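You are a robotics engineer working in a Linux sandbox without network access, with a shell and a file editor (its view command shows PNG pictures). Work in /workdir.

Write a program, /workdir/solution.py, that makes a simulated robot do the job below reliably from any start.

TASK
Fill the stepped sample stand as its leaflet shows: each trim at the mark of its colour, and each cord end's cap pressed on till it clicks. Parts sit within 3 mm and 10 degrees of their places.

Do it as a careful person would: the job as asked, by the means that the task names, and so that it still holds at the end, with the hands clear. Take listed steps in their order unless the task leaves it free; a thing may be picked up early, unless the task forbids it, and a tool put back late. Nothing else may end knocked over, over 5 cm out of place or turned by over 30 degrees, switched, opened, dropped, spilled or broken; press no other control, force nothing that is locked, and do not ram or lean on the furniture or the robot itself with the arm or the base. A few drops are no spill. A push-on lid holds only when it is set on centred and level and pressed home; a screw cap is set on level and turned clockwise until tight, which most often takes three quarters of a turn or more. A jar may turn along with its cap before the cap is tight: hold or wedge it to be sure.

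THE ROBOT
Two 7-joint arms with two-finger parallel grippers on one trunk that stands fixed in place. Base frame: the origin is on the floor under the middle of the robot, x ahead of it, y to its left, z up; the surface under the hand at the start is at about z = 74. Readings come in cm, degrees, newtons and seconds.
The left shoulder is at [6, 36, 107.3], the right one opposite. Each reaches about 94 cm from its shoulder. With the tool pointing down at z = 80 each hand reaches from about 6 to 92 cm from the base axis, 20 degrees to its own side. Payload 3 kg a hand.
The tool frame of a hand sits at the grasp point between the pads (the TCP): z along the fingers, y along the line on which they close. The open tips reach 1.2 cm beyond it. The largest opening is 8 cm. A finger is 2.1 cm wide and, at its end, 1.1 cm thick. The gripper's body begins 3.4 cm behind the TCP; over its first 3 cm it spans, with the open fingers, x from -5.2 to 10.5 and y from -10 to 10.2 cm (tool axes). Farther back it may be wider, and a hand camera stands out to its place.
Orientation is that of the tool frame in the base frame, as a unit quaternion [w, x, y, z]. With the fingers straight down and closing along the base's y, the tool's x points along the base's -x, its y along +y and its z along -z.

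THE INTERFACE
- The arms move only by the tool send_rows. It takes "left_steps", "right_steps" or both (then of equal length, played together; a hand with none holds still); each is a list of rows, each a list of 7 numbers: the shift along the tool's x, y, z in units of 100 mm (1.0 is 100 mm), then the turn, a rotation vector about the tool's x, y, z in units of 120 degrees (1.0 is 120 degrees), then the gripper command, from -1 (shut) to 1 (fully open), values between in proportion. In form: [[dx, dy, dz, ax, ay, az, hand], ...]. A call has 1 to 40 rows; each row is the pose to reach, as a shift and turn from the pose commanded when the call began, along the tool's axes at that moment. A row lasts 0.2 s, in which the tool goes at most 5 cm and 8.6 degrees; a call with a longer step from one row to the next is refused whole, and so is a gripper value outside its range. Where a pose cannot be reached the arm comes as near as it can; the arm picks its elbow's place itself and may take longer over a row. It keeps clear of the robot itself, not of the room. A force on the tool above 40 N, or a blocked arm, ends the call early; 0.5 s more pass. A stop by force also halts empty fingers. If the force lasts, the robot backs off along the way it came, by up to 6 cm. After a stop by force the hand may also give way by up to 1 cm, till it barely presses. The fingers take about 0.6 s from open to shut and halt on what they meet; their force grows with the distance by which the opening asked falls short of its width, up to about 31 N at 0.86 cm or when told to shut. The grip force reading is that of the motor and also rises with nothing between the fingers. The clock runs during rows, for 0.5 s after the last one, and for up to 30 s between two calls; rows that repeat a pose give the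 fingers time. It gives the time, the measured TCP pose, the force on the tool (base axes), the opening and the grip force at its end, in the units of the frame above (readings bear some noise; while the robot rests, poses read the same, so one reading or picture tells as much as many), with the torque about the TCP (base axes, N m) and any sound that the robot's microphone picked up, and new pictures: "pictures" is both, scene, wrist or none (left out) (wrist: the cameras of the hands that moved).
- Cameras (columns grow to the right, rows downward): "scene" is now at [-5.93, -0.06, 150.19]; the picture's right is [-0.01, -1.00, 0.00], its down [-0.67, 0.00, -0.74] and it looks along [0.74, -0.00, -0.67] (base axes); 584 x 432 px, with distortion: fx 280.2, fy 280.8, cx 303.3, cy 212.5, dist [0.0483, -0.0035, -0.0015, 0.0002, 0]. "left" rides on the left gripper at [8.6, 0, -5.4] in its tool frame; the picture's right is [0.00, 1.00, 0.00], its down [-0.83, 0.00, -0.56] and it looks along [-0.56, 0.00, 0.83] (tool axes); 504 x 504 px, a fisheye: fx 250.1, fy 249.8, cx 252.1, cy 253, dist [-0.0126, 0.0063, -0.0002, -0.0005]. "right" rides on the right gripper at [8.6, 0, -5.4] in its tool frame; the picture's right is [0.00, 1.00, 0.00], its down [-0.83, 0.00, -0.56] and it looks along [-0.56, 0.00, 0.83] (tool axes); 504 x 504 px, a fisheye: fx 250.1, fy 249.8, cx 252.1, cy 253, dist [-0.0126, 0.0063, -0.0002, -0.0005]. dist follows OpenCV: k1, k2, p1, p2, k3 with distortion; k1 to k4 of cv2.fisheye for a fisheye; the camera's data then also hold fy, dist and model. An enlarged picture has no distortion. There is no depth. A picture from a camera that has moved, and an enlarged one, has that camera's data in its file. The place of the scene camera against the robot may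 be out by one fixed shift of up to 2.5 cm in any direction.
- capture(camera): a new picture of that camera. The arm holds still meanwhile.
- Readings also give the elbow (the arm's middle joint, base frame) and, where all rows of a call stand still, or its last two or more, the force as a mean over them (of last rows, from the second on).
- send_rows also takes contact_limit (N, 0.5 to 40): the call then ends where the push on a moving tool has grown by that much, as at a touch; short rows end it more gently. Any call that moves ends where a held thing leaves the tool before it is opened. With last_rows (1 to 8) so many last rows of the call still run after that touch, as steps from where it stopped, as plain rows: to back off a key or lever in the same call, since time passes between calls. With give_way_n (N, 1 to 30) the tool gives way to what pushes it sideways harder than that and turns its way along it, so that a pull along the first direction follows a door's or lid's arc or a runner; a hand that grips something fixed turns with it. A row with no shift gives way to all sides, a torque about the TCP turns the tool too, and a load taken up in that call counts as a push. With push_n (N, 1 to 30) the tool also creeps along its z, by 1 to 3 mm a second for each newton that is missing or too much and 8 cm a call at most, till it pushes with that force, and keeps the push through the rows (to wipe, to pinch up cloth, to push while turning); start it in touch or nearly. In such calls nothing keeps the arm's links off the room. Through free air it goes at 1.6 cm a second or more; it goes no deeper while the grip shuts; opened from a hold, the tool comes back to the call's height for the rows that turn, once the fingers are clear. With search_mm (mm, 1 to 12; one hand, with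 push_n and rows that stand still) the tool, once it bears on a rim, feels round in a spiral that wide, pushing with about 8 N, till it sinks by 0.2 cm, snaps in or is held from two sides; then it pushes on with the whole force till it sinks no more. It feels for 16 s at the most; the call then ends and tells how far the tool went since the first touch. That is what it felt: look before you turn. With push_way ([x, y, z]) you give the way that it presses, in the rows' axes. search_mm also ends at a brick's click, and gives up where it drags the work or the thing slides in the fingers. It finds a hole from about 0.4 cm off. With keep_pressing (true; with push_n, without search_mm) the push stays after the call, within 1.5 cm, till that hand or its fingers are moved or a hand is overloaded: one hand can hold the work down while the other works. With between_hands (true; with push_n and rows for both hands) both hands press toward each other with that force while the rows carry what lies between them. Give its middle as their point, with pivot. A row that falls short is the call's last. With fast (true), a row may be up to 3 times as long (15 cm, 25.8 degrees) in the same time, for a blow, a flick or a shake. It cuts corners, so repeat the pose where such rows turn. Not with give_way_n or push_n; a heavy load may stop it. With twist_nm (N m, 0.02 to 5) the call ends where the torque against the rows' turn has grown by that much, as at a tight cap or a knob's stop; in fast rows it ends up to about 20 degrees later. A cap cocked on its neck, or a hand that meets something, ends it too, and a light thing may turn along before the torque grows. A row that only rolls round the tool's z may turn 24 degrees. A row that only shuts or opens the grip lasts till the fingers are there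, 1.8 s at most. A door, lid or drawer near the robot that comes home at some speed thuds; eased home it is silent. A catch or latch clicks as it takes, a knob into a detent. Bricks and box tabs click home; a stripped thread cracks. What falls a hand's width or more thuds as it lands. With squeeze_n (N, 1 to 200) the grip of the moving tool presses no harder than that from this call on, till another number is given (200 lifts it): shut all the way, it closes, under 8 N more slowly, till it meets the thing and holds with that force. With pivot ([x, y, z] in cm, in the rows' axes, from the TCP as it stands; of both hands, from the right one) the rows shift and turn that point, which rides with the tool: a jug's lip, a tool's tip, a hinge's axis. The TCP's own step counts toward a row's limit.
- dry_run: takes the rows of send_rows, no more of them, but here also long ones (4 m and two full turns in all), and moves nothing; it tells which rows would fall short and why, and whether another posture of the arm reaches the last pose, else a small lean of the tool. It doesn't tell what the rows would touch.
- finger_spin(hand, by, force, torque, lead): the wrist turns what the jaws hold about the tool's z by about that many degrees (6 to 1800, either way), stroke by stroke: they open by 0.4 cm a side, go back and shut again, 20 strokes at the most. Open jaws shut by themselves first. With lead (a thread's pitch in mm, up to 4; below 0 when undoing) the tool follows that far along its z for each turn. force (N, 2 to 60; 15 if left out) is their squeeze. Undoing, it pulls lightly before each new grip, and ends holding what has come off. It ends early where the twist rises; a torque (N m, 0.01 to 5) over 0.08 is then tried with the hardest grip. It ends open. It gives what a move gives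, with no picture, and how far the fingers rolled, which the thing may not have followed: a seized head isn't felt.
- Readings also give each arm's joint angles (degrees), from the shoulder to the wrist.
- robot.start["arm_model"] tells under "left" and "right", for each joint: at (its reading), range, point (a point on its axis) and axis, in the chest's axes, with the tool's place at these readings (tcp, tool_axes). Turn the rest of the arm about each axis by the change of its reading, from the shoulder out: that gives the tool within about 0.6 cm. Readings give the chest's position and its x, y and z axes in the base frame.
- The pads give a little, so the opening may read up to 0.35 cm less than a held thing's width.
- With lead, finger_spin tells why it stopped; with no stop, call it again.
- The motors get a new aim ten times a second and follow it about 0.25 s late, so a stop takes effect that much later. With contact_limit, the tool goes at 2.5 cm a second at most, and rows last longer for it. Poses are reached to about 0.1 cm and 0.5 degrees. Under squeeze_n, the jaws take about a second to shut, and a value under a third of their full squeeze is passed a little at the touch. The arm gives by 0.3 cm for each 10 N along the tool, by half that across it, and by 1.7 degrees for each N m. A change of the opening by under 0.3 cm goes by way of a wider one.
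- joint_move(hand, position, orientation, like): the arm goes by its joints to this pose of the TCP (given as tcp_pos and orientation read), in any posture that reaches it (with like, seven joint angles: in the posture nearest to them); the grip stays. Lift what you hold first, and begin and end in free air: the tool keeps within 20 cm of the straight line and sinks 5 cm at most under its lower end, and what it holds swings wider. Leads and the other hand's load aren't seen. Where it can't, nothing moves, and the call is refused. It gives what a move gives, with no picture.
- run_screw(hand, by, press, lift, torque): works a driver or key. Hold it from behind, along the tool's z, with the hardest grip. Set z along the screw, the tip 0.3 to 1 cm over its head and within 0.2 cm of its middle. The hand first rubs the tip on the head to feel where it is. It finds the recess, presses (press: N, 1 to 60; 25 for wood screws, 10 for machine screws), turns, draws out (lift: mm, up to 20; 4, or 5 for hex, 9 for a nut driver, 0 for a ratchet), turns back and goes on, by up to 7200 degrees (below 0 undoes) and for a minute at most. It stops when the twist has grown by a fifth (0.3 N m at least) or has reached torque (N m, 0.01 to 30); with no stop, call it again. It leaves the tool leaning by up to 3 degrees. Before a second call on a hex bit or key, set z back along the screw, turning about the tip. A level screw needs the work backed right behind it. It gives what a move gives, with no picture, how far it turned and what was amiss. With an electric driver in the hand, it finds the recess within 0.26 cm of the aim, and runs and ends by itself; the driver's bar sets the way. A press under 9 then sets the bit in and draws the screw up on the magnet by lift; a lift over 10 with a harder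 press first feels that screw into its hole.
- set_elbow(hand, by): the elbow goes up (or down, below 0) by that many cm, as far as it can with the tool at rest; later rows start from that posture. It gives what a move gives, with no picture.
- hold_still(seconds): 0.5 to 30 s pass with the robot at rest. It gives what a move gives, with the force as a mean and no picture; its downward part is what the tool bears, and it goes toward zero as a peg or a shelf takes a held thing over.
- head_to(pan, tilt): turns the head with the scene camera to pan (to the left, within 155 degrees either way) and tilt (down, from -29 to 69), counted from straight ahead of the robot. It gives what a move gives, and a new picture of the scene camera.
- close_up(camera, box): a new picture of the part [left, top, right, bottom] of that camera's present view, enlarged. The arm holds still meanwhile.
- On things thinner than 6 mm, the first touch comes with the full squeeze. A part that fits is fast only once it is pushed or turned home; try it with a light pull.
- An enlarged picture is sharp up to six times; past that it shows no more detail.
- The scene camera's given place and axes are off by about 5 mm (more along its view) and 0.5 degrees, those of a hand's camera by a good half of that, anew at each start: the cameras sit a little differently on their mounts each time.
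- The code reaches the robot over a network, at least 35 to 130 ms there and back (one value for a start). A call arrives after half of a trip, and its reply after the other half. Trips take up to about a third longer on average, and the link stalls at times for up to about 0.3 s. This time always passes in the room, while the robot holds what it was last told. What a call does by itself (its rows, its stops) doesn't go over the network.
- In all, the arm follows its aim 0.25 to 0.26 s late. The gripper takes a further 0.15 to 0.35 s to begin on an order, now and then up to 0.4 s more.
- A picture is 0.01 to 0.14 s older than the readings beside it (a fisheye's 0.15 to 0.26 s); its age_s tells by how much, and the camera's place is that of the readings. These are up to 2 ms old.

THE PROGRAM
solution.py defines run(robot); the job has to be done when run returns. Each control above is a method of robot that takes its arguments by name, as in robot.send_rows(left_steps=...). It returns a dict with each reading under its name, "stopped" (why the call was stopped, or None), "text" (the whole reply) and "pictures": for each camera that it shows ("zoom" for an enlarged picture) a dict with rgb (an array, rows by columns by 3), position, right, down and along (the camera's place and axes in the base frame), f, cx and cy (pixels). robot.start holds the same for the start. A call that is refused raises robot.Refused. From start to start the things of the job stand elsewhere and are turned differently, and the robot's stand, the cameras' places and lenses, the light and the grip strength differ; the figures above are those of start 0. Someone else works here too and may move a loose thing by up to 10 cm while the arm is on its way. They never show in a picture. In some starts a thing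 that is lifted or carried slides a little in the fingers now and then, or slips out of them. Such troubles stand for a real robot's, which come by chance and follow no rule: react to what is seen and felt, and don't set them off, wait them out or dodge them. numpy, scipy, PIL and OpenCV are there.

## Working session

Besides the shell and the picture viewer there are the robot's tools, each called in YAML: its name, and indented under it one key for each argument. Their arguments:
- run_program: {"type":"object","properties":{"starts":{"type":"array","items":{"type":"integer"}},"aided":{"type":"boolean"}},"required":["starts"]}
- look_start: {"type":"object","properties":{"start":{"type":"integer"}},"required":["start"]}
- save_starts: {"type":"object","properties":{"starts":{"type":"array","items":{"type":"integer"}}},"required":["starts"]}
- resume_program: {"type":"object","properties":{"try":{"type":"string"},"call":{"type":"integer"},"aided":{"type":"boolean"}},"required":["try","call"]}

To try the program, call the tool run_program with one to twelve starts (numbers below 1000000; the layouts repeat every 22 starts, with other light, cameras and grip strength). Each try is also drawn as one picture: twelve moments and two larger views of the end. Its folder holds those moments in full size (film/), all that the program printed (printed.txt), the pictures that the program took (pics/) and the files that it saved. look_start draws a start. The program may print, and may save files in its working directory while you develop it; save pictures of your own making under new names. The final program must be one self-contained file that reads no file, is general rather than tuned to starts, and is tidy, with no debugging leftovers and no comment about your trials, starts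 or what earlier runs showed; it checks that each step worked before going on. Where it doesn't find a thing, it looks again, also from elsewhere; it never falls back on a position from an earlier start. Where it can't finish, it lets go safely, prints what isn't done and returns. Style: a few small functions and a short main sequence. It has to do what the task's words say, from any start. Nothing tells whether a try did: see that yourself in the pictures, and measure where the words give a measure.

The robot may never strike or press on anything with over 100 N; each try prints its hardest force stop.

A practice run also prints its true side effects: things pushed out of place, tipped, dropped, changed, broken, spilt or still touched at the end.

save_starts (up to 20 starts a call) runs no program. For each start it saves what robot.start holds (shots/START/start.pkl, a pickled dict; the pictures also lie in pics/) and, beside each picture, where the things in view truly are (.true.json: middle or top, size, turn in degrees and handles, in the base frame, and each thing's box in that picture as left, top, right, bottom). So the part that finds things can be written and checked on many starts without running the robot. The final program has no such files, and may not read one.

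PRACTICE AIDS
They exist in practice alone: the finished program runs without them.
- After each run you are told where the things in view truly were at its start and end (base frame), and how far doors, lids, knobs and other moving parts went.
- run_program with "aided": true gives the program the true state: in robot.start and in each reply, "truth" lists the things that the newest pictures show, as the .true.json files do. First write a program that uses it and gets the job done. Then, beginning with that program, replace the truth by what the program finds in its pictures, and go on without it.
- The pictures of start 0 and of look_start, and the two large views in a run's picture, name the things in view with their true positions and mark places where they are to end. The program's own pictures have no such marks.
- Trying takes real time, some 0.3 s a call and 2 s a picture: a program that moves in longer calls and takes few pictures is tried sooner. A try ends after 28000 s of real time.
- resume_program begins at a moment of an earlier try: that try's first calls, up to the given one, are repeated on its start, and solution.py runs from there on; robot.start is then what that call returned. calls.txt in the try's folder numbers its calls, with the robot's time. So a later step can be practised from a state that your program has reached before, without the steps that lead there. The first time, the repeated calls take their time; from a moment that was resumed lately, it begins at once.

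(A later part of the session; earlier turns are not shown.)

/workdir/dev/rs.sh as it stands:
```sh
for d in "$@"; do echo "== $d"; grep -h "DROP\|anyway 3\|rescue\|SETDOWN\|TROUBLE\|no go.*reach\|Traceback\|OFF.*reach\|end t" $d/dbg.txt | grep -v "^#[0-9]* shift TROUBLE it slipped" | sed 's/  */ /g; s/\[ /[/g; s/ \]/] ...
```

```bash
cd /workdir && sed -n '/^#410 rescue/,/^#424/p' runs/022_start7/dbg.txt | cut -c1-230; sed -n '/^#465 rescue/,/^#477/p' runs/022_start7/dbg.txt | cut -c1-230; sed -n '/^#626 rescue/,/^#640/p' runs/022_start7/dbg.txt | cut -c1-230; python3 - <<'E'
import cv2,numpy as np,glob
T=cv2.imread('/workdir/runs/022_start7/tiles2.jpg'); print(T.shape)
E
ls runs/022_start7/pics | sed -n '1,400p' | grep png | awk 'NR%12==0' | head -30
```

```text
#410 rescue black D-ring -0.21 left pitch 90 cam +1 from [72.   24.49 74.98] 81 to [-7.    2.   -1.35] 180 t 575.2
#410    no go left [58.84 22.08 90.95] [72.15 25.43 79.87] turn 86 [  64   18  -48  147   -6  -13 -151] 
#412    UNWIND left [72.15 25.43 79.87] 81 -> [72.04 25.38 95.  ] [ 11  27  -2  98  -1  53 -88]
#416    look black D-ring sc 0.84 d [-0.   -0.01 -0.06] [ 0.3  0.  -0. ] at [72.   24.42 74.98] gap 4.19
#416      true [-0.01  0.12  0.07] tilt 90 yaw 81.0
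#418    guard True [-0.1   0.06  0.06]
#419    stop left row 2 (left hand): F limit [] [72.05 25.43 76.83] F [-0.1 -0.4  0.3] gap 4.21
#421 shift TROUBLE the fingers did not get round it
#421    no go left [72.12 25.28 80.56] [63. 25. 91.] turn 86 [ 10  41   0  98  -2  39 -87] 
#423    UNWIND left [63. 25. 91.] 0 -> [63.   25.01 94.97] [  48   12  -41  140  -28   -5 -140]
#429    noted red D-ring 0.75 [77.68 33.86 76.21] tilt 0 az 0 hd 18 | true-fit [0.02 0.04 0.09] tilt 0 yaw -73.0 sunk 0.6 
#429    noted green D-ring 0.87 [67.75 30.86 76.53] tilt 0 az 0 hd 17 | true-fit [0.05 0.04 0.07] tilt 0 yaw -73.0 sunk 0.6 
#429    noted orange slider 0.84 [79.89 26.6  76.28] tilt 0 az 0 hd 16 | true-fit [ 0.01 -0.    0.02] tilt 0 yaw -73.0 sunk 0.6 
#429    noted purple slider 0.83 [72.73 32.38 76.28] tilt 0 az 0 hd 17 | true-fit [0.07 0.02 0.02] tilt 0 yaw -73.0 sunk 0.6 
#429    noted yellow slider 0.87 [82.57 35.36 76.28] tilt 0 az 0 hd 17 | true-fit [0.13 0.04 0.02] tilt 0 yaw -73.0 sunk 0.6 
#429    unnoted orange bead 0.58 [80.23 26.51 74.83]
#429    anyway 2 black D-ring 0.37 [57.29 19.88 82.74] tilt 148 az -65 hd 19 | true-fit [10.51 11.02 -6.14] tilt 0 yaw -73.0 sunk 0.0
#429    anyway 2 black D-ring 0.61 [82.64 16.81 75.64] tilt 62 az 179 hd 119 | true-fit [ 0.86 11.29 -0.04] tilt 108 yaw -73.0 sunk 0.0
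#429    anyway 2 black D-ring 0.31 [49.83 22.45 75.2 ] tilt 0 az 0 hd 11 | true-fit [17.97  8.45  1.4 ] tilt 0 yaw -73.0 sunk 0.0
#429    anyway 2 black D-ring 0.82 [72.21 25.75 74.97] tilt 84 az 80 hd 80 | true-fit [0.09 0.05 0.13] tilt 90 yaw -9.0 sunk 0.0
#429    anyway 2 black D-ring 0.81 [72.21 25.75 74.95] tilt 85 az 80 hd 80 | true-fit [0.09 0.05 0.15] tilt 90 yaw -9.0 sunk 0.0
#429    anyway 2 black D-ring 0.21 [85.01 28.24 74.43] tilt 147 az -3 hd 8 | true-fit [-1.51 -0.14  1.17] tilt 108 yaw -73.0 sunk 0.0
#441    anyway 3 black D-ring 0.84 [72.2  25.77 75.08] tilt 88 az 81 hd 81 | true-fit [0.1  0.03 0.02] tilt 90 yaw -9.0 sunk 0.0
#441    noted black D-ring 0.84 [72.2  25.77 75.08] tilt 88 az 81 hd 81 | true-fit [0.1  0.03 0.02] tilt 90 yaw -9.0 sunk 0.0 FALLEN
#441 survey black D-ring [72 31] 9 t 633.9
#447    anyway 2 blue D-ring 0.84 [83.47 28.02 75.53] tilt 105 az -163 hd -163 | true-fit [0.03 0.08 0.07] tilt 108 yaw -73.0 sunk 0.0
#459    anyway 3 blue D-ring 0.86 [83.44 28.   75.62] tilt 106 az -163 hd -163 | true-fit [ 0.06  0.1  -0.02] tilt 108 yaw -73.0 sunk 0.0
#459    noted blue D-ring 0.86 [83.44 28.   75.62] tilt 106 az -163 hd -163 | true-fit [ 0.06  0.1  -0.02] tilt 108 yaw -73.0 sunk 0.0 FALLEN
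#459 survey blue D-ring [86 31] 9 t 653.5
#465    noted orange bead 0.86 [68.6  13.09 75.03] tilt 0 az 0 hd -0 | true-fit [-0.    0.01  0.07] tilt 0 yaw -66.0 sunk 0.0 
#465    noted purple bead 0.90 [70.49  1.39 75.03] tilt 0 az 0 hd -0 | true-fit [0.01 0.11 0.07] tilt 0 yaw -114.0 sunk 0.0 
#465 survey orange bead [68 16] 9 t 663.1
#465 rescue blue D-ring 0.34 left pitch 90 cam -1 from [84.85 28.43 76.06] 17 to [-7.    2.   -1.35] 180 t 663.1
#469    look blue D-ring sc 0.90 d [ 0.02  0.03 -0.07] [0.4 0.  0.1] at [84.93 28.42 76.06] gap 5.37
#469      true [-0.02  0.1  -0.02] tilt 108 yaw 17.0
#471    guard True [-0.   -0.08  0.01]
#472    stop left row 9 (left hand): F limit [] [83.75 28.08 77.11] F [-0.1 -0.1  0.6] gap 5.37
#474 shift TROUBLE the fingers did not get round it
#480    noted red D-ring 0.74 [77.71 33.85 76.21] tilt 0 az 0 hd 17 | true-fit [-0.01  0.05  0.09] tilt 0 yaw -73.0 sunk 0.6 
#480    noted green D-ring 0.87 [67.78 30.83 76.53] tilt 0 az 0 hd 17 | true-fit [0.02 0.07 0.07] tilt 0 yaw -73.0 sunk 0.6 
#480    noted orange slider 0.84 [79.91 26.59 76.28] tilt 0 az 0 hd 17 | true-fit [-0.01  0.01  0.02] tilt 0 yaw -73.0 sunk 0.6 
#480    noted purple slider 0.84 [72.74 32.37 76.28] tilt 0 az 0 hd 17 | true-fit [0.06 0.03 0.02] tilt 0 yaw -73.0 sunk 0.6 
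#480    noted yellow slider 0.87 [82.6  35.32 76.28] tilt 0 az 0 hd 18 | true-fit [0.1  0.08 0.02] tilt 0 yaw -73.0 sunk 0.6 
#480    unnoted orange bead 0.59 [80.25 26.5  74.83]
#480    anyway 2 black D-ring 0.35 [56.92 19.6  82.17] tilt 145 az -67 hd 21 | true-fit [10.88 11.3  -5.57] tilt 0 yaw -73.0 sunk 0.0
#480    anyway 2 black D-ring 0.59 [82.88 16.84 75.68] tilt 57 az 177 hd 116 | true-fit [ 0.62 11.26 -0.08] tilt 108 yaw -73.0 sunk 0.0
#480    anyway 2 black D-ring 0.47 [48.93 22.17 75.2 ] tilt 0 az 0 hd -111 | true-fit [18.87  8.73  1.4 ] tilt 0 yaw -73.0 sunk 0.0
#480    anyway 2 black D-ring 0.82 [72.25 25.72 74.9 ] tilt 83 az 80 hd 81 | true-fit [0.05 0.08 0.2 ] tilt 90 yaw -9.0 sunk 0.0
#480    anyway 2 black D-ring 0.25 [55.94 31.77 78.46] tilt 119 az -63 hd -108 | true-fit [11.86 -0.87 -1.86] tilt 0 yaw -73.0 sunk 0.0
#480    anyway 2 black D-ring 0.22 [85.31 27.41 74.24] tilt 88 az -83 hd -87 | true-fit [-1.81  0.69  1.36] tilt 108 yaw -73.0 sunk 0.0
#492    anyway 3 black D-ring 0.86 [72.21 25.74 75.09] tilt 88 az 81 hd 81 | true-fit [0.09 0.06 0.01] tilt 90 yaw -9.0 sunk 0.0
#492    noted black D-ring 0.86 [72.21 25.74 75.09] tilt 88 az 81 hd 81 | true-fit [0.09 0.06 0.01] tilt 90 yaw -9.0 sunk 0.0 FALLEN
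#492 survey black D-ring [72 31] 9 t 708.6
#498    anyway 2 blue D-ring 0.84 [83.47 28.   75.5 ] tilt 104 az -163 hd -163 | true-fit [0.03 0.1  0.1 ] tilt 108 yaw -73.0 sunk 0.0
#510    anyway 3 blue D-ring 0.86 [83.45 28.   75.62] tilt 106 az -163 hd -163 | true-fit [ 0.05  0.1  -0.02] tilt 108 yaw -73.0 sunk 0.0
#510    noted blue D-ring 0.86 [83.45 28.   75.62] tilt 106 az -163 hd -163 | true-fit [ 0.05  0.1  -0.02] tilt 108 yaw -73.0 sunk 0.0 FALLEN
#510 survey blue D-ring [86 31] 9 t 729.1
#516    noted orange bead 0.85 [68.61 13.09 75.03] tilt 0 az 0 hd -0 | true-fit [-0.01  0.01  0.07] tilt 0 yaw -66.0 sunk 0.0 
#516 survey orange bead [68 16] 9 t 739.8
#516 rescue black D-ring -0.21 left pitch 90 cam -1 from [72.01 24.49 75.04] -99 to [-7.    2.   -1.35] 180 t 739.8
#516    no go left [58.93 22.1  91.01] [72.15 25.43 79.93] turn 104 [  65   19  -53  146  -20  -13 -139] 
#518    UNWIND left [72.15 25.43 79.93] -99 -> [72.   25.41 95.01] [ 24  28 -17  98   7  53  85]
#522    look black D-ring sc 0.89 d [-0.   -0.01 -0.  ] [ 0.3  0.  -0. ] at [72.02 24.48 75.04] gap 4.19
#522      true [0.07 0.06 0.01] tilt 90 yaw 81.0
#524    guard True [ 0.03 -0.06  0.02]
#525    stop left row 4 (left hand): F limit [] [72.18 25.43 76.86] F [-0.2  0.4  0.8] gap 4.19
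#527 shift TROUBLE the fingers did not get round it
#527    no go left [72.15 25.4  80.64] [63. 25. 91.] turn 104 [ 22  42 -13  98  11  39  83] 
#529    UNWIND left [63. 25. 91.] 0 -> [63.02 25.05 94.97] [  48   12  -41  140  -28   -5 -140]
#535    noted red D-ring 0.74 [77.68 33.86 76.21] tilt 0 az 0 hd 17 | true-fit [0.02 0.04 0.09] tilt 0 yaw -73.0 sunk 0.6 
#535    noted green D-ring 0.86 [67.76 30.85 76.53] tilt 0 az 0 hd 17 | true-fit [0.04 0.05 0.07] tilt 0 yaw -73.0 sunk 0.6 
#535    noted orange slider 0.84 [79.88 26.62 76.28] tilt 0 az 0 hd 16 | true-fit [ 0.02 -0.02  0.02] tilt 0 yaw -73.0 sunk 0.6 
#535    noted purple slider 0.84 [72.73 32.37 76.28] tilt 0 az 0 hd 17 | true-fit [0.07 0.03 0.02] tilt 0 yaw -73.0 sunk 0.6 
#535    noted yellow slider 0.87 [82.57 35.34 76.28] tilt 0 az 0 hd 17 | true-fit [0.13 0.06 0.02] tilt 0 yaw -73.0 sunk 0.6 
#535    unnoted orange bead 0.59 [80.22 26.5  74.83]
#535    anyway 2 black D-ring 0.37 [57.1  19.68 82.58] tilt 147 az -80 hd 21 | true-fit [10.7  11.22 -5.98] tilt 0 yaw -73.0 sunk 0.0
#535    anyway 2 black D-ring 0.60 [83.76 16.77 75.33] tilt 166 az -59 hd -84 | true-fit [-0.26 11.33  0.27] tilt 108 yaw -73.0 sunk 0.0
#535    anyway 2 black D-ring 0.32 [49.05 22.54 75.2 ] tilt 0 az 0 hd 36 | true-fit [18.75  8.36  1.4 ] tilt 0 yaw -73.0 sunk 0.0
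#535    anyway 2 black D-ring 0.81 [72.22 25.74 74.89] tilt 84 az 81 hd 81 | true-fit [0.08 0.06 0.21] tilt 90 yaw -9.0 sunk 0.0
#535    anyway 2 black D-ring 0.26 [55.44 31.41 77.38] tilt 124 az -64 hd -113 | true-fit [12.36 -0.51 -0.78] tilt 0 yaw -73.0 sunk 0.0
#535    anyway 2 black D-ring 0.21 [84.16 28.24 75.7 ] tilt 38 az 169 hd -178 | true-fit [-0.66 -0.14 -0.1 ] tilt 108 yaw -73.0 sunk 0.0
#547    anyway 3 black D-ring 0.86 [72.21 25.74 75.06] tilt 88 az 81 hd 81 | true-fit [0.09 0.06 0.04] tilt 90 yaw -9.0 sunk 0.0
#547    noted black D-ring 0.86 [72.21 25.74 75.06] tilt 88 az 81 hd 81 | true-fit [0.09 0.06 0.04] tilt 90 yaw -9.0 sunk 0.0 FALLEN
#547 survey black D-ring [72 31] 9 t 802.4
#553    anyway 2 blue D-ring 0.84 [83.47 28.03 75.52] tilt 104 az -163 hd -163 | true-fit [0.03 0.07 0.08] tilt 108 yaw -73.0 sunk 0.0
#565    anyway 3 blue D-ring 0.86 [83.46 27.99 75.59] tilt 106 az -163 hd -163 | true-fit [0.04 0.11 0.01] tilt 108 yaw -73.0 sunk 0.0
#565    noted blue D-ring 0.86 [83.46 27.99 75.59] tilt 106 az -163 hd -163 | true-fit [0.04 0.11 0.01] tilt 108 yaw -73.0 sunk 0.0 FALLEN
#565 survey blue D-ring [86 31] 9 t 822.9
#571    noted orange bead 0.85 [68.6  13.08 75.03] tilt 0 az 0 hd -0 | true-fit [0.   0.02 0.07] tilt 0 yaw -66.0 sunk 0.0 
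#571    noted purple bead 0.89 [70.49  1.38 75.03] tilt 0 az 0 hd -0 | true-fit [0.01 0.12 0.07] tilt 0 yaw -114.0 sunk 0.0 
#571 survey orange bead [68 16] 9 t 831.9
#571 rescue blue D-ring 0.26 left pitch 110 cam +1 from [84.87 28.42 76.01] -163 to [-7.    2.   -1.35] 180 t 831.9
#571    no go left [58.98 21.91 91.03] [83.55 28.02 80.81] turn 164 [  66   19  -54  145  -24  -12 -136] 
#573    UNWIND left [83.55 28.02 80.81] -163 -> [72.02 28.02 95.01] [ 3 29  3 95  0 59 23]
#577    look blue D-ring sc 0.83 d [ 0.02 -0.03 -0.05] [-0.8  0.  -0.2] at [84.91 28.46 76.01] gap 5.38
#577      true [-0.01  0.08  0.01] tilt 108 yaw 17.0
#579    guard True [-0.07  0.01  0.04]
#580    stop left row 8 (left hand): F limit [] [83.73 28.03 77.47] F [0.4 0.3 0.6] gap 5.38
#582 shift TROUBLE the fingers did not get round it
#582    no go left [83.7  28.01 81.2 ] [63. 25. 91.] turn 163 [ 4 68  2 47  0 68 23] 
#584    UNWIND left [63. 25. 91.] 0 -> [62.98 25.05 95.02] [  48   12  -41  140  -26   -5 -142]
#590    noted red D-ring 0.73 [77.7  33.84 76.21] tilt 0 az 0 hd 17 | true-fit [-0.    0.06  0.09] tilt 0 yaw -73.0 sunk 0.6 
#590    noted green D-ring 0.86 [67.77 30.85 76.53] tilt 0 az 0 hd 16 | true-fit [0.03 0.05 0.07] tilt 0 yaw -73.0 sunk 0.6 
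#590    noted orange slider 0.84 [79.89 26.62 76.28] tilt 0 az 0 hd 17 | true-fit [ 0.01 -0.02  0.02] tilt 0 yaw -73.0 sunk 0.6 
#590    noted purple slider 0.83 [72.74 32.36 76.28] tilt 0 az 0 hd 17 | true-fit [0.06 0.04 0.02] tilt 0 yaw -73.0 sunk 0.6 
#590    noted yellow slider 0.87 [82.58 35.34 76.28] tilt 0 az 0 hd 18 | true-fit [0.12 0.06 0.02] tilt 0 yaw -73.0 sunk 0.6 
#590    unnoted orange bead 0.58 [80.25 26.51 74.83]
#590    anyway 2 black D-ring 0.36 [57.1  19.46 81.88] tilt 138 az -24 hd -12 | true-fit [10.7  11.44 -5.28] tilt 0 yaw -73.0 sunk 0.0
#590    anyway 2 black D-ring 0.66 [82.56 16.81 75.63] tilt 36 az 170 hd 106 | true-fit [ 0.94 11.29 -0.03] tilt 108 yaw -73.0 sunk 0.0
#590    anyway 2 black D-ring 0.47 [48.8  22.12 75.2 ] tilt 0 az 0 hd -111 | true-fit [19.    8.78  1.4 ] tilt 0 yaw -73.0 sunk 0.0
#590    anyway 2 black D-ring 0.81 [72.25 25.74 74.9 ] tilt 84 az 80 hd 80 | true-fit [0.05 0.06 0.2 ] tilt 90 yaw -9.0 sunk 0.0
#590    anyway 2 black D-ring 0.24 [54.9  31.25 76.46] tilt 40 az -25 hd 27 | true-fit [12.9  -0.35  0.14] tilt 0 yaw -73.0 sunk 0.0
#590    anyway 2 black D-ring 0.23 [85.77 27.23 73.68] tilt 78 az -91 hd -109 | true-fit [-2.27  0.87  1.92] tilt 108 yaw -73.0 sunk 0.0
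#602    anyway 3 black D-ring 0.86 [72.21 25.75 75.05] tilt 88 az 81 hd 81 | true-fit [0.09 0.05 0.05] tilt 90 yaw -9.0 sunk 0.0
#602    noted black D-ring 0.86 [72.21 25.75 75.05] tilt 88 az 81 hd 81 | true-fit [0.09 0.05 0.05] tilt 90 yaw -9.0 sunk 0.0 FALLEN
#602 survey black D-ring [72 31] 9 t 889.5
#608    anyway 2 blue D-ring 0.84 [83.46 28.02 75.54] tilt 105 az -163 hd -163 | true-fit [0.04 0.08 0.06] tilt 108 yaw -73.0 sunk 0.0
#620    anyway 3 blue D-ring 0.86 [83.44 28.01 75.61] tilt 106 az -163 hd -163 | true-fit [ 0.06  0.09 -0.01] tilt 108 yaw -73.0 sunk 0.0
#620    noted blue D-ring 0.86 [83.44 28.01 75.61] tilt 106 az -163 hd -163 | true-fit [ 0.06  0.09 -0.01] tilt 108 yaw -73.0 sunk 0.0 FALLEN
#620 survey blue D-ring [86 31] 9 t 908.9
#626    noted orange bead 0.86 [68.62 13.1  75.03] tilt 0 az 0 hd -0 | true-fit [-0.02  0.    0.07] tilt 0 yaw -66.0 sunk 0.0 
#626 survey orange bead [68 16] 9 t 919.5
#626 rescue black D-ring -0.36 left pitch 59 cam +1 from [72.01 24.49 75.01] 81 to [-7.    2.   -1.35] 180 t 919.5
#626    no go left [59.02 21.9  90.97] [72.16 25.39 80.26] turn 100 [  65   19  -53  145  -24  -12 -136] 
#628    UNWIND left [72.16 25.39 80.26] 81 -> [72.   25.42 95.02] [ -19   33   26   95   17   58 -105]
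#632    look black D-ring sc 0.73 d [-0.   -0.04 -0.12] [-1.2  0.   0. ] at [72.03 24.37 75.01] gap 4.17
#632      true [0.1  0.17 0.05] tilt 90 yaw 81.0
#634    guard True [-0.02 -0.03 -0.01]
#635    stop left row 7 (left hand): F limit [] [72.11 25.25 76.94] F [ 0.1  0.5 -0.1] gap 4.17
#637 shift TROUBLE the fingers did not get round it
#637    no go left [72.15 25.32 80.71] [63. 25. 91.] turn 101 [ -17   47   25   95   15   45 -108] 
#639    UNWIND left [63. 25. 91.] 0 -> [63.01 24.97 94.98] [  48   12  -41  140  -27   -5 -141]
#645    noted red D-ring 0.75 [77.69 33.87 76.21] tilt 0 az 0 hd 18 | true-fit [0.01 0.03 0.09] tilt 0 yaw -73.0 sunk 0.6 
#645    noted green D-ring 0.86 [67.75 30.86 76.53] tilt 0 az 0 hd 17 | true-fit [0.05 0.04 0.07] tilt 0 yaw -73.0 sunk 0.6 
#645    noted orange slider 0.84 [79.89 26.62 76.28] tilt 0 az 0 hd 16 | true-fit [ 0.01 -0.02  0.02] tilt 0 yaw -73.0 sunk 0.6 
#645    noted purple slider 0.84 [72.72 32.38 76.28] tilt 0 az 0 hd 17 | true-fit [0.08 0.02 0.02] tilt 0 yaw -73.0 sunk 0.6 
#645    noted yellow slider 0.88 [82.59 35.35 76.28] tilt 0 az 0 hd 17 | true-fit [0.11 0.05 0.02] tilt 0 yaw -73.0 sunk 0.6 
#645    unnoted orange bead 0.58 [80.23 26.54 74.83]
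#645    anyway 2 black D-ring 0.39 [56.84 20.07 82.54] tilt 166 az 146 hd -0 | true-fit [10.96 10.83 -5.94] tilt 0 yaw -73.0 sunk 0.0
#645    anyway 2 black D-ring 0.59 [84.   16.82 75.45] tilt 166 az -53 hd 96 | true-fit [-0.5  11.28  0.15] tilt 108 yaw -73.0 sunk 0.0
#645    anyway 2 black D-ring 0.33 [49.5  22.53 75.2 ] tilt 0 az 0 hd 32 | true-fit [18.3   8.37  1.4 ] tilt 0 yaw -73.0 sunk 0.0
#645    anyway 2 black D-ring 0.83 [72.21 25.75 74.97] tilt 83 az 81 hd 81 | true-fit [0.09 0.05 0.13] tilt 90 yaw -9.0 sunk 0.0
#645    anyway 2 black D-ring 0.27 [50.02 30.15 75.2 ] tilt 0 az 0 hd 70 | true-fit [17.78  0.75  1.4 ] tilt 0 yaw -73.0 sunk 0.0
< truncated lines 144-598 >
...3 75.53] tilt 104 az -163 hd -163 | true-fit [0.03 0.07 0.07] tilt 108 yaw -73.0 sunk 0.0
#675    anyway 3 blue D-ring 0.86 [83.43 28.01 75.6 ] tilt 106 az -163 hd -163 | true-fit [0.07 0.09 0.  ] tilt 108 yaw -73.0 sunk 0.0
#675    noted blue D-ring 0.86 [83.43 28.01 75.6 ] tilt 106 az -163 hd -163 | true-fit [0.07 0.09 0.  ] tilt 108 yaw -73.0 sunk 0.0 FALLEN
#675 survey blue D-ring [86 31] 9 t 995.1
#681    noted orange bead 0.85 [68.62 13.09 75.03] tilt 0 az 0 hd -0 | true-fit [-0.02  0.01  0.07] tilt 0 yaw -66.0 sunk 0.0 
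#681    noted purple bead 0.89 [70.5   1.4  75.03] tilt 0 az 0 hd -0 | true-fit [0.   0.1  0.07] tilt 0 yaw -114.0 sunk 0.0 
#681 survey orange bead [68 16] 9 t 1004.5
#681 rescue blue D-ring -0.11 left pitch 90 cam +1 from [84.84 28.44 76.03] -163 to [-7.    2.   -1.35] 180 t 1004.5
#681    no go left [58.91 22.12 91.08] [83.64 28.07 80.55] turn 165 [  66   19  -54  146  -23  -12 -137] 
#683    UNWIND left [83.64 28.07 80.55] -163 -> [72.02 28.06 94.98] [ 12  21  -5 112  -9  31  32]
#687    look blue D-ring sc 0.64 d [ 0.02 -0.01 -0.08] [-2.2 -0.  -0.6] at [84.92 28.47 76.03] gap 5.39
#687      true [-0.03  0.11  0.  ] tilt 108 yaw 17.0
#689    guard True [0.   0.01 0.02]
#690    guard True [ 0.   -0.02  0.01]
#691    grip 4.13 [83.73 28.05 76.75] F [0.4 0.4 0.7] [10 60 -5 75 -5 30 32]
#695    stop left row 13 (left hand): F limit [] [66.9   3.78 75.34] F [ 0.7 -0.2  1. ] gap 4.13
#695    touch True [66.9   3.78 75.34]
#695    SETDOWN blue D-ring [66.38  3.79 74.29] tilt 90 az -180 hd -180 | true-fit [0.02 0.01 0.01] tilt 92 yaw -91.0
#697    no go left [66.89  3.82 79.13] [59. -4. 91.] turn 180 [22 46  5 92 -6 41 31] 
#699    UNWIND left [59. -4. 91.] 0 -> [58.97 -4.04 94.99] [  56   21  -19  117  -45   20 -100]
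#705    anyway 2 blue D-ring 0.74 [66.34  3.79 74.24] tilt 113 az 179 hd 178 | true-fit [ 0.06  0.01 -0.04] tilt 90 yaw -91.0 sunk 0.0
#717    anyway 3 blue D-ring 0.90 [66.35  3.77 74.24] tilt 90 az 178 hd 178 | true-fit [ 0.05  0.03 -0.04] tilt 90 yaw -91.0 sunk 0.0
#717    noted blue D-ring 0.90 [66.35  3.77 74.24] tilt 90 az 178 hd 178 | true-fit [ 0.05  0.03 -0.04] tilt 90 yaw -91.0 sunk 0.0 FALLEN
#717 survey blue D-ring [68  2] 9 t 1058.9
#717 rescue blue D-ring 0.28 left pitch 59 cam +1 from [67.88  3.72 74.23] 178 to [10.8  0.   3.2] 0 t 1058.9
#717    no go left [55.48 15.68 86.07] [66.93  3.76 79.46] turn 179 [ 90  54 -74 141 -52 -32 -80] 
#719    UNWIND left [66.93  3.76 79.46] 178 -> [66.96  3.75 94.97] [ 37  24 -10 113 -30  17  54]
#723    look blue D-ring sc 0.91 d [0.   0.02 0.09] [-0.1  0.   0. ] at [67.79  3.71 74.23] gap 5.38
#723      true [ 0.14  0.05 -0.04] tilt 90 yaw -1.0
#725    guard True [ 0.05 -0.05  0.04]
#726    guard True [-0.    0.03 -0.02]
#727    grip 4.09 [66.84  3.77 75.65] F [-0.4  0.7  0.5] [ 45  50 -21 106 -33   0  68]
#728    no go left [66.84  3.77 76.88] [84.35  1.72 81.69] turn 179 [ 45  48 -21 107 -33   0  67] 
#730    UNWIND left [84.35  1.72 81.69] -0 -> [72.01  1.68 94.97] [  79   55  -53  109   29  -11 -152]
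#733    stand [-0.01 -0.04  0.01] -0.02 3
#734    held blue D-ring sc 0.87 d [ 0.01 -0.09  0.  ] [-0.3 -1.8 -0.3] at [85.75  1.5  80.69] gap 4.09
#734      true [ 0.    0.08 -0.12] tilt 1 yaw 179.0
#737    stop left row 15 (left hand): F limit [] [84.32  1.68 79.99] F [0.4 0.3 0.8] gap 4.09
#737    touch True [84.32  1.68 79.99]
#737    SETDOWN blue D-ring [85.75  1.7  80.51] tilt 2 az -3 hd -0 | true-fit [-0.05 -0.   -0.21] tilt 2 yaw 90.0
#745    anyway 2 blue D-ring 0.86 [85.64  1.57 80.26] tilt 0 az 0 hd 1 | true-fit [0.06 0.13 0.04] tilt 0 yaw 90.0 sunk 0.0
#757    anyway 3 blue D-ring 0.89 [85.62  1.64 80.26] tilt 0 az 0 hd -0 | true-fit [0.08 0.06 0.04] tilt 0 yaw 90.0 sunk 0.0
#757    noted blue D-ring 0.89 [85.62  1.64 80.26] tilt 0 az 0 hd -0 | true-fit [0.08 0.06 0.04] tilt 0 yaw 90.0 sunk 0.0 
#757 survey blue D-ring [83  9] 9 t 1121.4
#757 route blue D-ring 0.46 right pitch 52 cam +1 from [85.62  1.64 78.73] -0 to [13.7 -2.4  3.2] 0 t 1121.4
#763    look blue D-ring sc 0.89 d [-0.11  0.05  0.  ] [ 0.   0.  -0.3] at [85.52  1.68 78.73] gap 5.4
#763      true [0.18 0.02 0.04] tilt 0 yaw 180.0
#765    guard True [ 0.07  0.05 -0.09]
#766    guard True [-0.02  0.02  0.03]
#767    grip 4.08 [85.21  1.69 81.28] F [ 0.6 -0.5 -0.2] [   4   81   45   51 -114   38  -93]
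#771    stand NOT SEEN
#772    held blue D-ring sc 0.91 d [-0.    0.01 -0.  ] [ 0.   0.1 -0.1] at [88.55 -0.73 80.64] gap 4.08
#772      true [0.15 0.03 0.13] tilt 0 yaw 180.0
#774    guard True [ 0.09 -0.07  0.03]
#775    stop right row 17 (right hand): F limit [] [88.2  -0.67 81.26] F [-0.2  0.   1.6] gap 4.08
#775    LOWER blue D-ring True [-0.03  0.02  0.09] F [-0.2  0.   1.6]  [] [   7   87   45   39 -108   34 -103]
#780    stand [0.02 0.01 0.02] -0.08 11
#781    look blue D-ring sc 0.89 d [-0.06 -0.05  0.  ] [ 0.   0.  -0.1] at [88.49 -0.71 78.64] gap 5.1
#781      true [0.21 0.01 0.13] tilt 0 yaw 180.0
#781 rescue black D-ring -0.36 left pitch 59 cam -1 from [72.   24.49 75.03] -99 to [-7.    2.   -1.35] 180 t 1160.5
#783    no go left [61.92 43.99 95.97] [72.15 25.38 80.28] turn 100 [  12    6  -19  136   14   17 -200] 
#785    UNWIND left [72.15 25.38 80.28] -99 -> [72.03 25.31 94.99] [-22  34  30  96  14  57  76]
#789    look black D-ring sc 0.86 d [ 0.   -0.03  0.02] [ 0.4  0.  -0. ] at [72.04 24.51 75.03] gap 4.18
#789      true [ 0.05 -0.06  0.02] tilt 90 yaw 81.0
#791    guard True [-0.01  0.1  -0.02]
#792    stop left row 9 (left hand): F limit [] [72.21 25.44 76.83] F [0.4 0.5 0.7] gap 4.18
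#794 shift TROUBLE the fingers did not get round it
#794    no go left [72.2  25.39 80.61] [63. 25. 91.] turn 100 [-19  48  27  95  12  45  71] 
#796    UNWIND left [63. 25. 91.] 0 -> [62.97 25.   95.01] [  48   12  -41  140  -26   -5 -141]
#802    noted red D-ring 0.74 [77.72 33.86 76.21] tilt 0 az 0 hd 17 | true-fit [-0.02  0.04  0.09] tilt 0 yaw -73.0 sunk 0.6 
#802    noted green D-ring 0.87 [67.79 30.84 76.53] tilt 0 az 0 hd 17 | true-fit [0.01 0.06 0.07] tilt 0 yaw -73.0 sunk 0.6 
#802    noted orange slider 0.85 [79.92 26.58 76.28] tilt 0 az 0 hd 17 | true-fit [-0.02  0.02  0.02] tilt 0 yaw -73.0 sunk 0.6 
#802    noted purple slider 0.85 [72.75 32.39 76.28] tilt 0 az 0 hd 17 | true-fit [0.05 0.01 0.02] tilt 0 yaw -73.0 sunk 0.6 
#802    noted yellow slider 0.87 [82.62 35.33 76.28] tilt 0 az 0 hd 17 | true-fit [0.08 0.07 0.02] tilt 0 yaw -73.0 sunk 0.6 
#802    unnoted orange bead 0.58 [80.25 26.49 74.83]
#802    anyway 2 black D-ring 0.35 [56.51 19.1  80.87] tilt 77 az 76 hd 84 | true-fit [11.29 11.8  -4.27] tilt 0 yaw -73.0 sunk 0.0
#802    anyway 2 black D-ring 0.61 [82.75 16.84 75.7 ] tilt 60 az 178 hd 117 | true-fit [-10.45   8.86  -0.6 ] tilt 90 yaw -9.0 sunk 0.0
#802    anyway 2 black D-ring 0.34 [48.96 22.63 75.2 ] tilt 0 az 0 hd 32 | true-fit [18.84  8.27  1.4 ] tilt 0 yaw -73.0 sunk 0.0
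#802    anyway 2 black D-ring 0.48 [53.15 22.32 80.06] tilt 160 az -178 hd 64 | true-fit [14.65  8.58 -3.46] tilt 0 yaw -73.0 sunk 0.0
#802    anyway 2 black D-ring 0.82 [72.27 25.73 74.88] tilt 84 az 81 hd 81 | true-fit [ 0.03 -0.03  0.22] tilt 90 yaw -9.0 sunk 0.0
#802    anyway 2 black D-ring 0.25 [54.17 31.69 75.76] tilt 41 az 105 hd 55 | true-fit [13.63 -0.79  0.84] tilt 0 yaw -73.0 sunk 0.0
#814    anyway 3 black D-ring 0.86 [72.21 25.74 75.07] tilt 88 az 81 hd 81 | true-fit [ 0.09 -0.04  0.03] tilt 90 yaw -9.0 sunk 0.0
#814    noted black D-ring 0.86 [72.21 25.74 75.07] tilt 88 az 81 hd 81 | true-fit [ 0.09 -0.04  0.03] tilt 90 yaw -9.0 sunk 0.0 FALLEN
#814 survey black D-ring [72 31] 9 t 1230.2
#820    noted orange bead 0.86 [68.6  13.07 75.03] tilt 0 az 0 hd -0 | true-fit [-0.    0.03  0.07] tilt 0 yaw -66.0 sunk 0.0 
#820    noted purple bead 0.89 [70.48  1.36 75.03] tilt 0 az 0 hd -0 | true-fit [0.02 0.14 0.07] tilt 0 yaw -114.0 sunk 0.0 
#820 survey orange bead [68 16] 9 t 1239.8
#820 rescue black D-ring -0.38 left pitch 125 cam +1 from [72.01 24.48 75.02] 81 to [-13.     0.    -1.35] 180 t 1239.8
#820    no go left [58.89 22.07 90.94] [72.13 25.27 80.28] turn 81 [  64   18  -49  147   -8  -12 -150] 
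#822    UNWIND left [72.13 25.27 80.28] 81 -> [71.96 25.21 95.01] [ 36  33 -23  94 -27  61 -67]
#826    look black D-ring sc 0.88 d [-0.   -0.06 -0.06] [ 0.  0. -0.] at [72.05 24.41 75.02] gap 4.19
#826      true [0.04 0.04 0.03] tilt 90 yaw 81.0
#828    guard True [-0.01  0.1  -0.04]
#829    stop left row 5 (left hand): F limit [] [72.21 25.31 77.1 ] F [0.1 2.7 1.9] gap 4.19
#831 shift TROUBLE the fingers did not get round it
#831    no go left [72.19 25.2  80.81] [63. 25. 91.] turn 81 [ 33  48 -20  92 -28  51 -60] 
#833    UNWIND left [63. 25. 91.] 0 -> [63.   25.01 94.96] [  47   12  -40  140  -25   -5 -143]
#839    noted red D-ring 0.74 [77.69 33.84 76.21] tilt 0 az 0 hd 18 | true-fit [0.01 0.06 0.09] tilt 0 yaw -73.0 sunk 0.6 
#839    noted green D-ring 0.87 [67.76 30.81 76.53] tilt 0 az 0 hd 17 | true-fit [ 0.04 -0.01  0.07] tilt 0 yaw -73.0 sunk 0.6 
#839    noted orange slider 0.85 [79.88 26.57 76.28] tilt 0 az 0 hd 17 | true-fit [0.02 0.03 0.02] tilt 0 yaw -73.0 sunk 0.6 
#839    noted purple slider 0.83 [72.73 32.33 76.28] tilt 0 az 0 hd 17 | true-fit [ 0.07 -0.03  0.02] tilt 0 yaw -73.0 sunk 0.6 
#839    noted yellow slider 0.87 [82.58 35.31 76.28] tilt 0 az 0 hd 17 | true-fit [0.12 0.09 0.02] tilt 0 yaw -73.0 sunk 0.6 
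#839    unnoted orange bead 0.58 [80.22 26.47 74.83]
#839    anyway 2 black D-ring 0.59 [83.13 16.86 75.48] tilt 166 az -103 hd -87 | true-fit [-10.83   8.84  -0.38] tilt 90 yaw -9.0 sunk 0.0
#839    anyway 2 black D-ring 0.37 [56.81 19.4  81.36] tilt 89 az 79 hd 80 | true-fit [10.99 11.4  -4.76] tilt 0 yaw -73.0 sunk 0.0
#839    anyway 2 black D-ring 0.33 [49.1  22.59 75.2 ] tilt 0 az 0 hd 34 | true-fit [18.7   8.21  1.4 ] tilt 0 yaw -73.0 sunk 0.0
#839    anyway 2 black D-ring 0.46 [53.16 22.32 80.09] tilt 136 az 160 hd 49 | true-fit [14.64  8.48 -3.49] tilt 0 yaw -73.0 sunk 0.0
#839    anyway 2 black D-ring 0.46 [56.78 20.12 85.5 ] tilt 145 az -49 hd 47 | true-fit [11.02 10.68 -8.9 ] tilt 0 yaw -73.0 sunk 0.0
#839    anyway 2 black D-ring 0.82 [72.22 25.71 74.98] tilt 82 az 80 hd 81 | true-fit [ 0.08 -0.01  0.12] tilt 90 yaw -9.0 sunk 0.0
#851    anyway 3 black D-ring 0.86 [72.23 25.7  75.05] tilt 88 az 81 hd 81 | true-fit [0.07 0.   0.05] tilt 90 yaw -9.0 sunk 0.0
#851    noted black D-ring 0.86 [72.23 25.7  75.05] tilt 88 az 81 hd 81 | true-fit [0.07 0.   0.05] tilt 90 yaw -9.0 sunk 0.0 FALLEN
#851 survey black D-ring [72 31] 9 t 1301.9
#857    noted orange bead 0.85 [68.61 13.08 75.03] tilt 0 az 0 hd -0 | true-fit [-0.01  0.02  0.07] tilt 0 yaw -66.0 sunk 0.0 
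#857    noted purple bead 0.88 [70.49  1.37 75.03] tilt 0 az 0 hd -0 | true-fit [0.01 0.13 0.07] tilt 0 yaw -114.0 sunk 0.0 
#857 survey orange bead [68 16] 9 t 1311.8
#857 rescue black D-ring -0.61 left pitch 90 cam +1 from [72.03 24.44 75.01] 81 to [-7.    2.   -1.35] 180 t 1311.8
#857    no go left [58.86 22.07 91.04] [72.16 25.39 79.89] turn 86 [  64   18  -49  147  -10  -12 -149] 
#859    UNWIND left [72.16 25.39 79.89] 81 -> [71.94 25.39 94.96] [ 11  27  -2  98  -1  52 -88]
#863    look black D-ring sc 0.84 d [-0.   -0.04 -0.06] [-0. -0.  0.] at [72.05 24.37 75.01] gap 4.19
#863      true [0.05 0.07 0.05] tilt 90 yaw 81.0
#865    guard True [0.1  0.05 0.07]
#866    stop left row 4 (left hand): F limit [] [72.25 25.36 76.86] F [0.2 1.2 0. ] gap 4.19
#868 shift TROUBLE the fingers did not get round it
#868    no go left [72.13 25.27 80.74] [63. 25. 91.] turn 86 [ 10  41   0  99  -2  38 -88] 
#870    UNWIND left [63. 25. 91.] 0 -> [63.01 25.06 94.99] [  47   12  -40  140  -26   -4 -142]
#876    noted red D-ring 0.74 [77.7  33.82 76.21] tilt 0 az 0 hd 17 | true-fit [-0.    0.08  0.09] tilt 0 yaw -73.0 sunk 0.6 
#876    noted green D-ring 0.86 [67.78 30.79 76.53] tilt 0 az 0 hd 17 | true-fit [0.02 0.01 0.07] tilt 0 yaw -73.0 sunk 0.6 
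#876    noted orange slider 0.85 [79.9  26.55 76.28] tilt 0 az 0 hd 17 | true-fit [0.   0.05 0.02] tilt 0 yaw -73.0 sunk 0.6 
#876    noted purple slider 0.82 [72.75 32.33 76.28] tilt 0 az 0 hd 17 | true-fit [ 0.05 -0.03  0.02] tilt 0 yaw -73.0 sunk 0.6 
#876    noted yellow slider 0.87 [82.58 35.31 76.28] tilt 0 az 0 hd 17 | true-fit [0.12 0.09 0.02] tilt 0 yaw -73.0 sunk 0.6 
#876    unnoted orange bead 0.58 [80.24 26.45 74.83]
#876    anyway 2 black D-ring 0.67 [82.93 16.72 75.26] tilt 168 az -95 hd -86 | true-fit [-10.63   8.98  -0.16] tilt 90 yaw -9.0 sunk 0.0
#876    anyway 2 black D-ring 0.38 [56.84 19.52 81.37] tilt 90 az 80 hd 80 | true-fit [10.96 11.28 -4.77] tilt 0 yaw -73.0 sunk 0.0
#876    anyway 2 black D-ring 0.46 [48.93 22.14 75.2 ] tilt 0 az 0 hd 66 | true-fit [18.87  8.66  1.4 ] tilt 0 yaw -73.0 sunk 0.0
#876    anyway 2 black D-ring 0.37 [55.91 19.54 84.22] tilt 99 az -103 hd -100 | true-fit [11.89 11.26 -7.62] tilt 0 yaw -73.0 sunk 0.0
#876    anyway 2 black D-ring 0.81 [72.25 25.69 74.9 ] tilt 84 az 80 hd 80 | true-fit [0.05 0.01 0.2 ] tilt 90 yaw -9.0 sunk 0.0
#876    anyway 2 black D-ring 0.27 [55.31 31.46 77.16] tilt 120 az -62 hd -105 | true-fit [12.49 -0.66 -0.56] tilt 0 yaw -73.0 sunk 0.0
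#888    anyway 3 black D-ring 0.86 [72.22 25.7  75.07] tilt 88 az 81 hd 81 | true-fit [0.08 0.   0.03] tilt 90 yaw -9.0 sunk 0.0
#888    noted black D-ring 0.86 [72.22 25.7  75.07] tilt 88 az 81 hd 81 | true-fit [0.08 0.   0.03] tilt 90 yaw -9.0 sunk 0.0 FALLEN
#888 survey black D-ring [72 31] 9 t 1372.2
#894    noted orange bead 0.85 [68.61 13.09 75.03] tilt 0 az 0 hd -0 | true-fit [-0.01  0.01  0.07] tilt 0 yaw -66.0 sunk 0.0 
#894    noted purple bead 0.90 [70.5   1.39 75.03] tilt 0 az 0 hd -0 | true-fit [0.   0.11 0.07] tilt 0 yaw -114.0 sunk 0.0 
#894 survey orange bead [68 16] 9 t 1382.2
#894 rescue black D-ring -0.61 left pitch 90 cam -1 from [72.02 24.44 75.02] -99 to [-7.    2.   -1.35] 180 t 1382.2
#894    no go left [58.84 21.87 90.89] [72.16 25.39 79.91] turn 104 [  63   18  -47  147   -5  -13 -152] 
#896    UNWIND left [72.16 25.39 79.91] -99 -> [72.02 25.39 95.02] [ 26  29 -19  98   8  53  85]
#900    look black D-ring sc 0.89 d [ 0.   -0.03  0.02] [ 0.8  0.  -0. ] at [72.06 24.45 75.02] gap 4.19
#900      true [ 0.03 -0.    0.03] tilt 90 yaw 81.0
#902    guard True [-0.05 -0.04  0.03]
#903    stop left row 4 (left hand): F limit [] [72.16 25.36 76.84] F [-0.7  0.2  0.2] gap 4.19
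#905 shift TROUBLE the fingers did not get round it
#905    no go left [72.23 25.3  80.68] [62. 44. 96.] turn 101 [ 23  42 -15  98  13  40  82] 
#907    UNWIND left [62. 44. 96.] 0 -> [62.03 44.02 95.  ] [ -25    7   16  136    3   16 -191]
#909 NOTE [('d-ring', [72.3, 25.7, 75.1], -9.0, 90)]
#909 end t 1415.6 real 1995
(840, 1400, 3)
030_left.png
081_left.png
108_left.png
138_left.png
169_left.png
197_left.png
233_right.png
261_right.png
286_right.png
314_right.png
344_right.png
372_right.png
412_left.png
441_left.png
480_left.png
507_left.png
```

View /workdir/runs/022_start7/tiles2.jpg

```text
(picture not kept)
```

```bash
cd /workdir && W=140 sh dev/rs.sh runs/022_start6 runs/022_start10 | grep -v "no go\|OFF" | head -70; grep -h NOTE runs/022_start{6,10}/dbg.txt | cut -c1-300
```

```text
== runs/022_start6
#60 DROP yellow bell 4.5 [-2.12 -0.12]
#86 anyway 3 yellow slider 0.53 [84.49 -28.85 75.87] tilt 68 az -80 hd -117 | true-fit [-7.29 58.35 0.43] tilt 0 yaw -55.0 sunk 0.0
#86 anyway 3 yellow bell 0.78 [84.22 -28.66 76.11] tilt 105 az -83 hd -61 | true-fit [-0.02 -0.14 -0.01] tilt 78 yaw -138.0 sunk 0.0
#92 rescue yellow bell 0.11 right pitch 125 cam +1 from [84.06 -27.37 76.46] -88 to [-13. -6. -0.5] 180 t 146.5
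#102 shift TROUBLE the fingers did not get round it
#128 anyway 3 yellow slider 0.49 [84.2 -28.54 75.72] tilt 74 az 117 hd 146 | true-fit [-7. 58.04 0.58] tilt 0 yaw -55.0 sunk 0.0
#128 anyway 3 yellow bell 0.75 [83.93 -28.42 76.28] tilt 38 az -112 hd -132 | true-fit [0.07 -0.18 -0.28] tilt 71 yaw -96.0 sunk 0.0
#134 rescue yellow bell 0.52 right pitch 59 cam +1 from [84.24 -27.65 75.21] -102 to [5.75 0. 1.6] 0 t 206.1
#146 set_down TROUBLE out of reach
#151 shift TROUBLE out of reach
#177 anyway 3 yellow slider 0.47 [84.18 -27.71 76.39] tilt 70 az -66 hd -105 | true-fit [-6.98 57.21 -0.09] tilt 0 yaw -55.0 sunk 0.0
#177 anyway 3 yellow bell 0.75 [83.94 -27.74 76.12] tilt 0 az 0 hd -0 | true-fit [-0.04 -0.06 0.08] tilt 0 yaw -106.0 sunk 0.6
#212 DROP yellow cap 3.5 [0.63 -0.28]
#238 anyway 3 yellow slider 0.53 [86.71 -19.02 75.14] tilt 74 az -62 hd -98 | true-fit [-9.51 48.52 1.16] tilt 0 yaw -55.0 sunk 0.0
#238 anyway 3 yellow cap 0.91 [86.44 -18.98 75.67] tilt 0 az 0 hd -0 | true-fit [0.06 -0.02 0.13] tilt 180 yaw -61.0 sunk 0.0
#254 shift TROUBLE the fingers did not get round it
#278 anyway 3 yellow slider 0.53 [86.52 -18.85 75.13] tilt 74 az -61 hd -100 | true-fit [-9.32 48.35 1.17] tilt 0 yaw -55.0 sunk 0.0
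#278 anyway 3 yellow cap 0.91 [86.27 -18.81 75.67] tilt 0 az 0 hd -0 | true-fit [0.03 -0.09 0.13] tilt 180 yaw -89.0 sunk 0.0
#293 shift TROUBLE the fingers did not get round it
#317 anyway 3 yellow slider 0.53 [86.54 -18.86 75.12] tilt 74 az -62 hd -97 | true-fit [-9.34 48.36 1.18] tilt 0 yaw -55.0 sunk 0.0
#317 anyway 3 yellow cap 0.91 [86.26 -18.82 75.67] tilt 0 az 0 hd -0 | true-fit [0.04 -0.08 0.13] tilt 180 yaw -89.0 sunk 0.0
#400 shift TROUBLE it does not go in
#427 anyway 3 yellow slider 0.54 [86.19 -19.41 75.15] tilt 73 az -61 hd -99 | true-fit [-8.99 48.91 1.15] tilt 0 yaw -55.0 sunk 0.0
#427 anyway 3 yellow cap 0.90 [85.93 -19.37 75.67] tilt 0 az 0 hd -0 | true-fit [0.07 -0.03 0.13] tilt 180 yaw -83.0 sunk 0.0
#501 shift TROUBLE it does not go in
#525 anyway 3 yellow slider 0.53 [85.72 -19.43 75.13] tilt 74 az -61 hd -97 | true-fit [-8.52 48.93 1.17] tilt 0 yaw -55.0 sunk 0.0
#525 anyway 3 yellow cap 0.90 [85.46 -19.41 75.67] tilt 0 az 0 hd -0 | true-fit [0.04 -0.09 0.13] tilt 180 yaw -76.0 sunk 0.0
#599 shift TROUBLE it does not go in
#623 anyway 3 yellow slider 0.54 [85.16 -19.52 75.12] tilt 73 az -61 hd -98 | true-fit [-7.96 49.02 1.18] tilt 0 yaw -55.0 sunk 0.0
#623 anyway 3 yellow cap 0.90 [84.89 -19.49 75.67] tilt 0 az 0 hd -0 | true-fit [0.01 -0.11 0.13] tilt 180 yaw -75.0 sunk 0.0
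#697 shift TROUBLE it does not go in
#721 anyway 3 yellow slider 0.53 [84.35 -19.61 75.17] tilt 74 az -62 hd -99 | true-fit [-7.15 49.11 1.13] tilt 0 yaw -55.0 sunk 0.0
#721 anyway 3 yellow cap 0.91 [84.1 -19.57 75.67] tilt 0 az 0 hd -0 | true-fit [0. -0.13 0.13] tilt 180 yaw -75.0 sunk 0.0
#795 shift TROUBLE it does not go in
#819 DROP purple bead 5.5 [0.94 1.36]
#855 anyway 3 purple slider 0.47 [68.16 -6.67 74.44] tilt 49 az 50 hd -20 | true-fit [9.04 36.17 1.86] tilt 0 yaw -55.0 sunk 0.0
#855 anyway 3 purple bead 0.88 [68. -6.84 74.97] tilt 0 az 0 hd -0 | true-fit [0. -0.06 0.13] tilt 0 yaw -105.0 sunk 0.0
#879 end t 1895.4 real 2776
== runs/022_start10
#106 DROP red cap 5.1 [0.81 0.02]
#132 anyway 3 red D-ring 0.55 [67.46 -29.07 75.45] tilt 108 az -126 hd -85 | true-fit [0.04 54.97 0.75] tilt 0 yaw -86.0 sunk 0.0
#132 anyway 3 red cap 0.89 [67.46 -28.97 75.67] tilt 0 az 0 hd -0 | true-fit [-0.06 0.07 0.13] tilt 180 yaw -119.0 sunk 0.0
#150 DROP blue cap 5.7 [0.52 1.98]
#176 anyway 3 red D-ring 0.54 [67.48 -29.07 75.46] tilt 110 az -125 hd -83 | true-fit [0.02 54.97 0.74] tilt 0 yaw -86.0 sunk 0.0
#176 anyway 3 red cap 0.90 [67.47 -28.97 75.67] tilt 0 az 0 hd -0 | true-fit [-0.07 0.07 0.13] tilt 180 yaw -119.0 sunk 0.0
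#194 anyway 3 blue D-ring 0.40 [62.34 -36.09 75.4] tilt 0 az 0 hd 5 | true-fit [5.16 61.99 0.8] tilt 0 yaw -86.0 sunk 0.0
#194 anyway 3 blue cap 0.93 [62.46 -36.15 75.02] tilt 90 az 34 hd 34 | true-fit [-0.16 0.05 0.08] tilt 90 yaw 124.0 sunk 0.0
#194 rescue blue cap 0.66 right pitch 90 cam +1 from [61.72 -36.65 75.02] 34 to [-7. 0. -0.52] 180 t 312.8
#208 SETDOWN blue cap [67.3 1.79 75.01] tilt 90 az 180 hd 180 | true-fit [0.2 -0.09 0.09] tilt 90 yaw -90.0
#232 anyway 3 blue D-ring 0.51 [67.61 2.06 74.47] tilt 111 az 112 hd 68 | true-fit [-0.11 23.84 1.73] tilt 0 yaw -86.0 sunk 0.0
#232 anyway 3 blue cap 0.93 [67.46 1.94 75.04] tilt 89 az 180 hd 180 | true-fit [0.04 -0.04 0.06] tilt 90 yaw -91.0 sunk 0.0
#303 shift TROUBLE it does not go in
#327 anyway 3 red D-ring 0.54 [67.18 -28.8 75.47] tilt 109 az -125 hd -83 | true-fit [0.32 54.7 0.73] tilt 0 yaw -86.0 sunk 0.0
#327 anyway 3 red cap 0.90 [67.18 -28.68 75.67] tilt 0 az 0 hd -0 | true-fit [-0.08 -0.02 0.13] tilt 180 yaw -121.0 sunk 0.0
#401 shift TROUBLE it does not go in
#425 anyway 3 red D-ring 0.54 [66.89 -28.58 75.46] tilt 108 az -126 hd -86 | true-fit [0.61 54.48 0.74] tilt 0 yaw -86.0 sunk 0.0
#425 anyway 3 red cap 0.89 [66.89 -28.48 75.67] tilt 0 az 0 hd -0 | true-fit [-0.09 -0.02 0.13] tilt 180 yaw -126.0 sunk 0.0
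#431 rescue blue cap 0.19 left pitch 59 cam +1 from [68.36 1.93 75.03] 180 to [11.3 0. 3.2] -0 t 924.1
#453 SETDOWN blue cap [86.36 1.66 79.75] tilt 0 az -105 hd -0 | true-fit [-0.06 0.04 -0.05] tilt 1 yaw 60.0
#473 anyway 3 blue D-ring 0.53 [86.43 1.08 79.03] tilt 151 az 102 hd 3 | true-fit [-3.33 25.82 -2.63] tilt 0 yaw -86.0 sunk 0.0
#473 anyway 3 blue cap 0.91 [86.31 1.76 79.63] tilt 0 az 0 hd -0 | true-fit [-0.01 -0.06 0.07] tilt 0 yaw 60.0 sunk 0.0
#565 shift TROUBLE it does not go in
#589 anyway 3 red D-ring 0.55 [66.87 -28.51 75.47] tilt 110 az -124 hd -81 | true-fit [0.63 54.41 0.73] tilt 0 yaw -86.0 sunk 0.0
#589 anyway 3 red cap 0.90 [66.86 -28.4 75.67] tilt 0 az 0 hd -0 | true-fit [-0.06 -0. 0.13] tilt 180 yaw -118.0 sunk 0.0
#663 shift TROUBLE it does not go in
#687 anyway 3 red D-ring 0.54 [67.75 -28.75 75.48] tilt 107 az -125 hd -87 | true-fit [-0.25 54.65 0.72] tilt 0 yaw -86.0 sunk 0.0
#687 anyway 3 red cap 0.89 [67.76 -28.63 75.67] tilt 0 az 0 hd -0 | true-fit [-0.06 0.03 0.13] tilt 180 yaw -107.0 sunk 0.0
#761 shift TROUBLE it does not go in
#785 anyway 3 red D-ring 0.49 [68.67 -29.03 75.3] tilt 97 az -85 hd -74 | true-fit [-1.17 54.93 0.9] tilt 0 yaw -86.0 sunk 0.0
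#879 NOTE [('cord end cap', [84.7, -19.5, 75.8], -60.0, 180)]
#1175 NOTE [('cord bead', [72.0, 14.2, 75.1], -13.0, 90), ('cord end cap', [68.2, -29.0, 75.8], -106.0, 180)]
```

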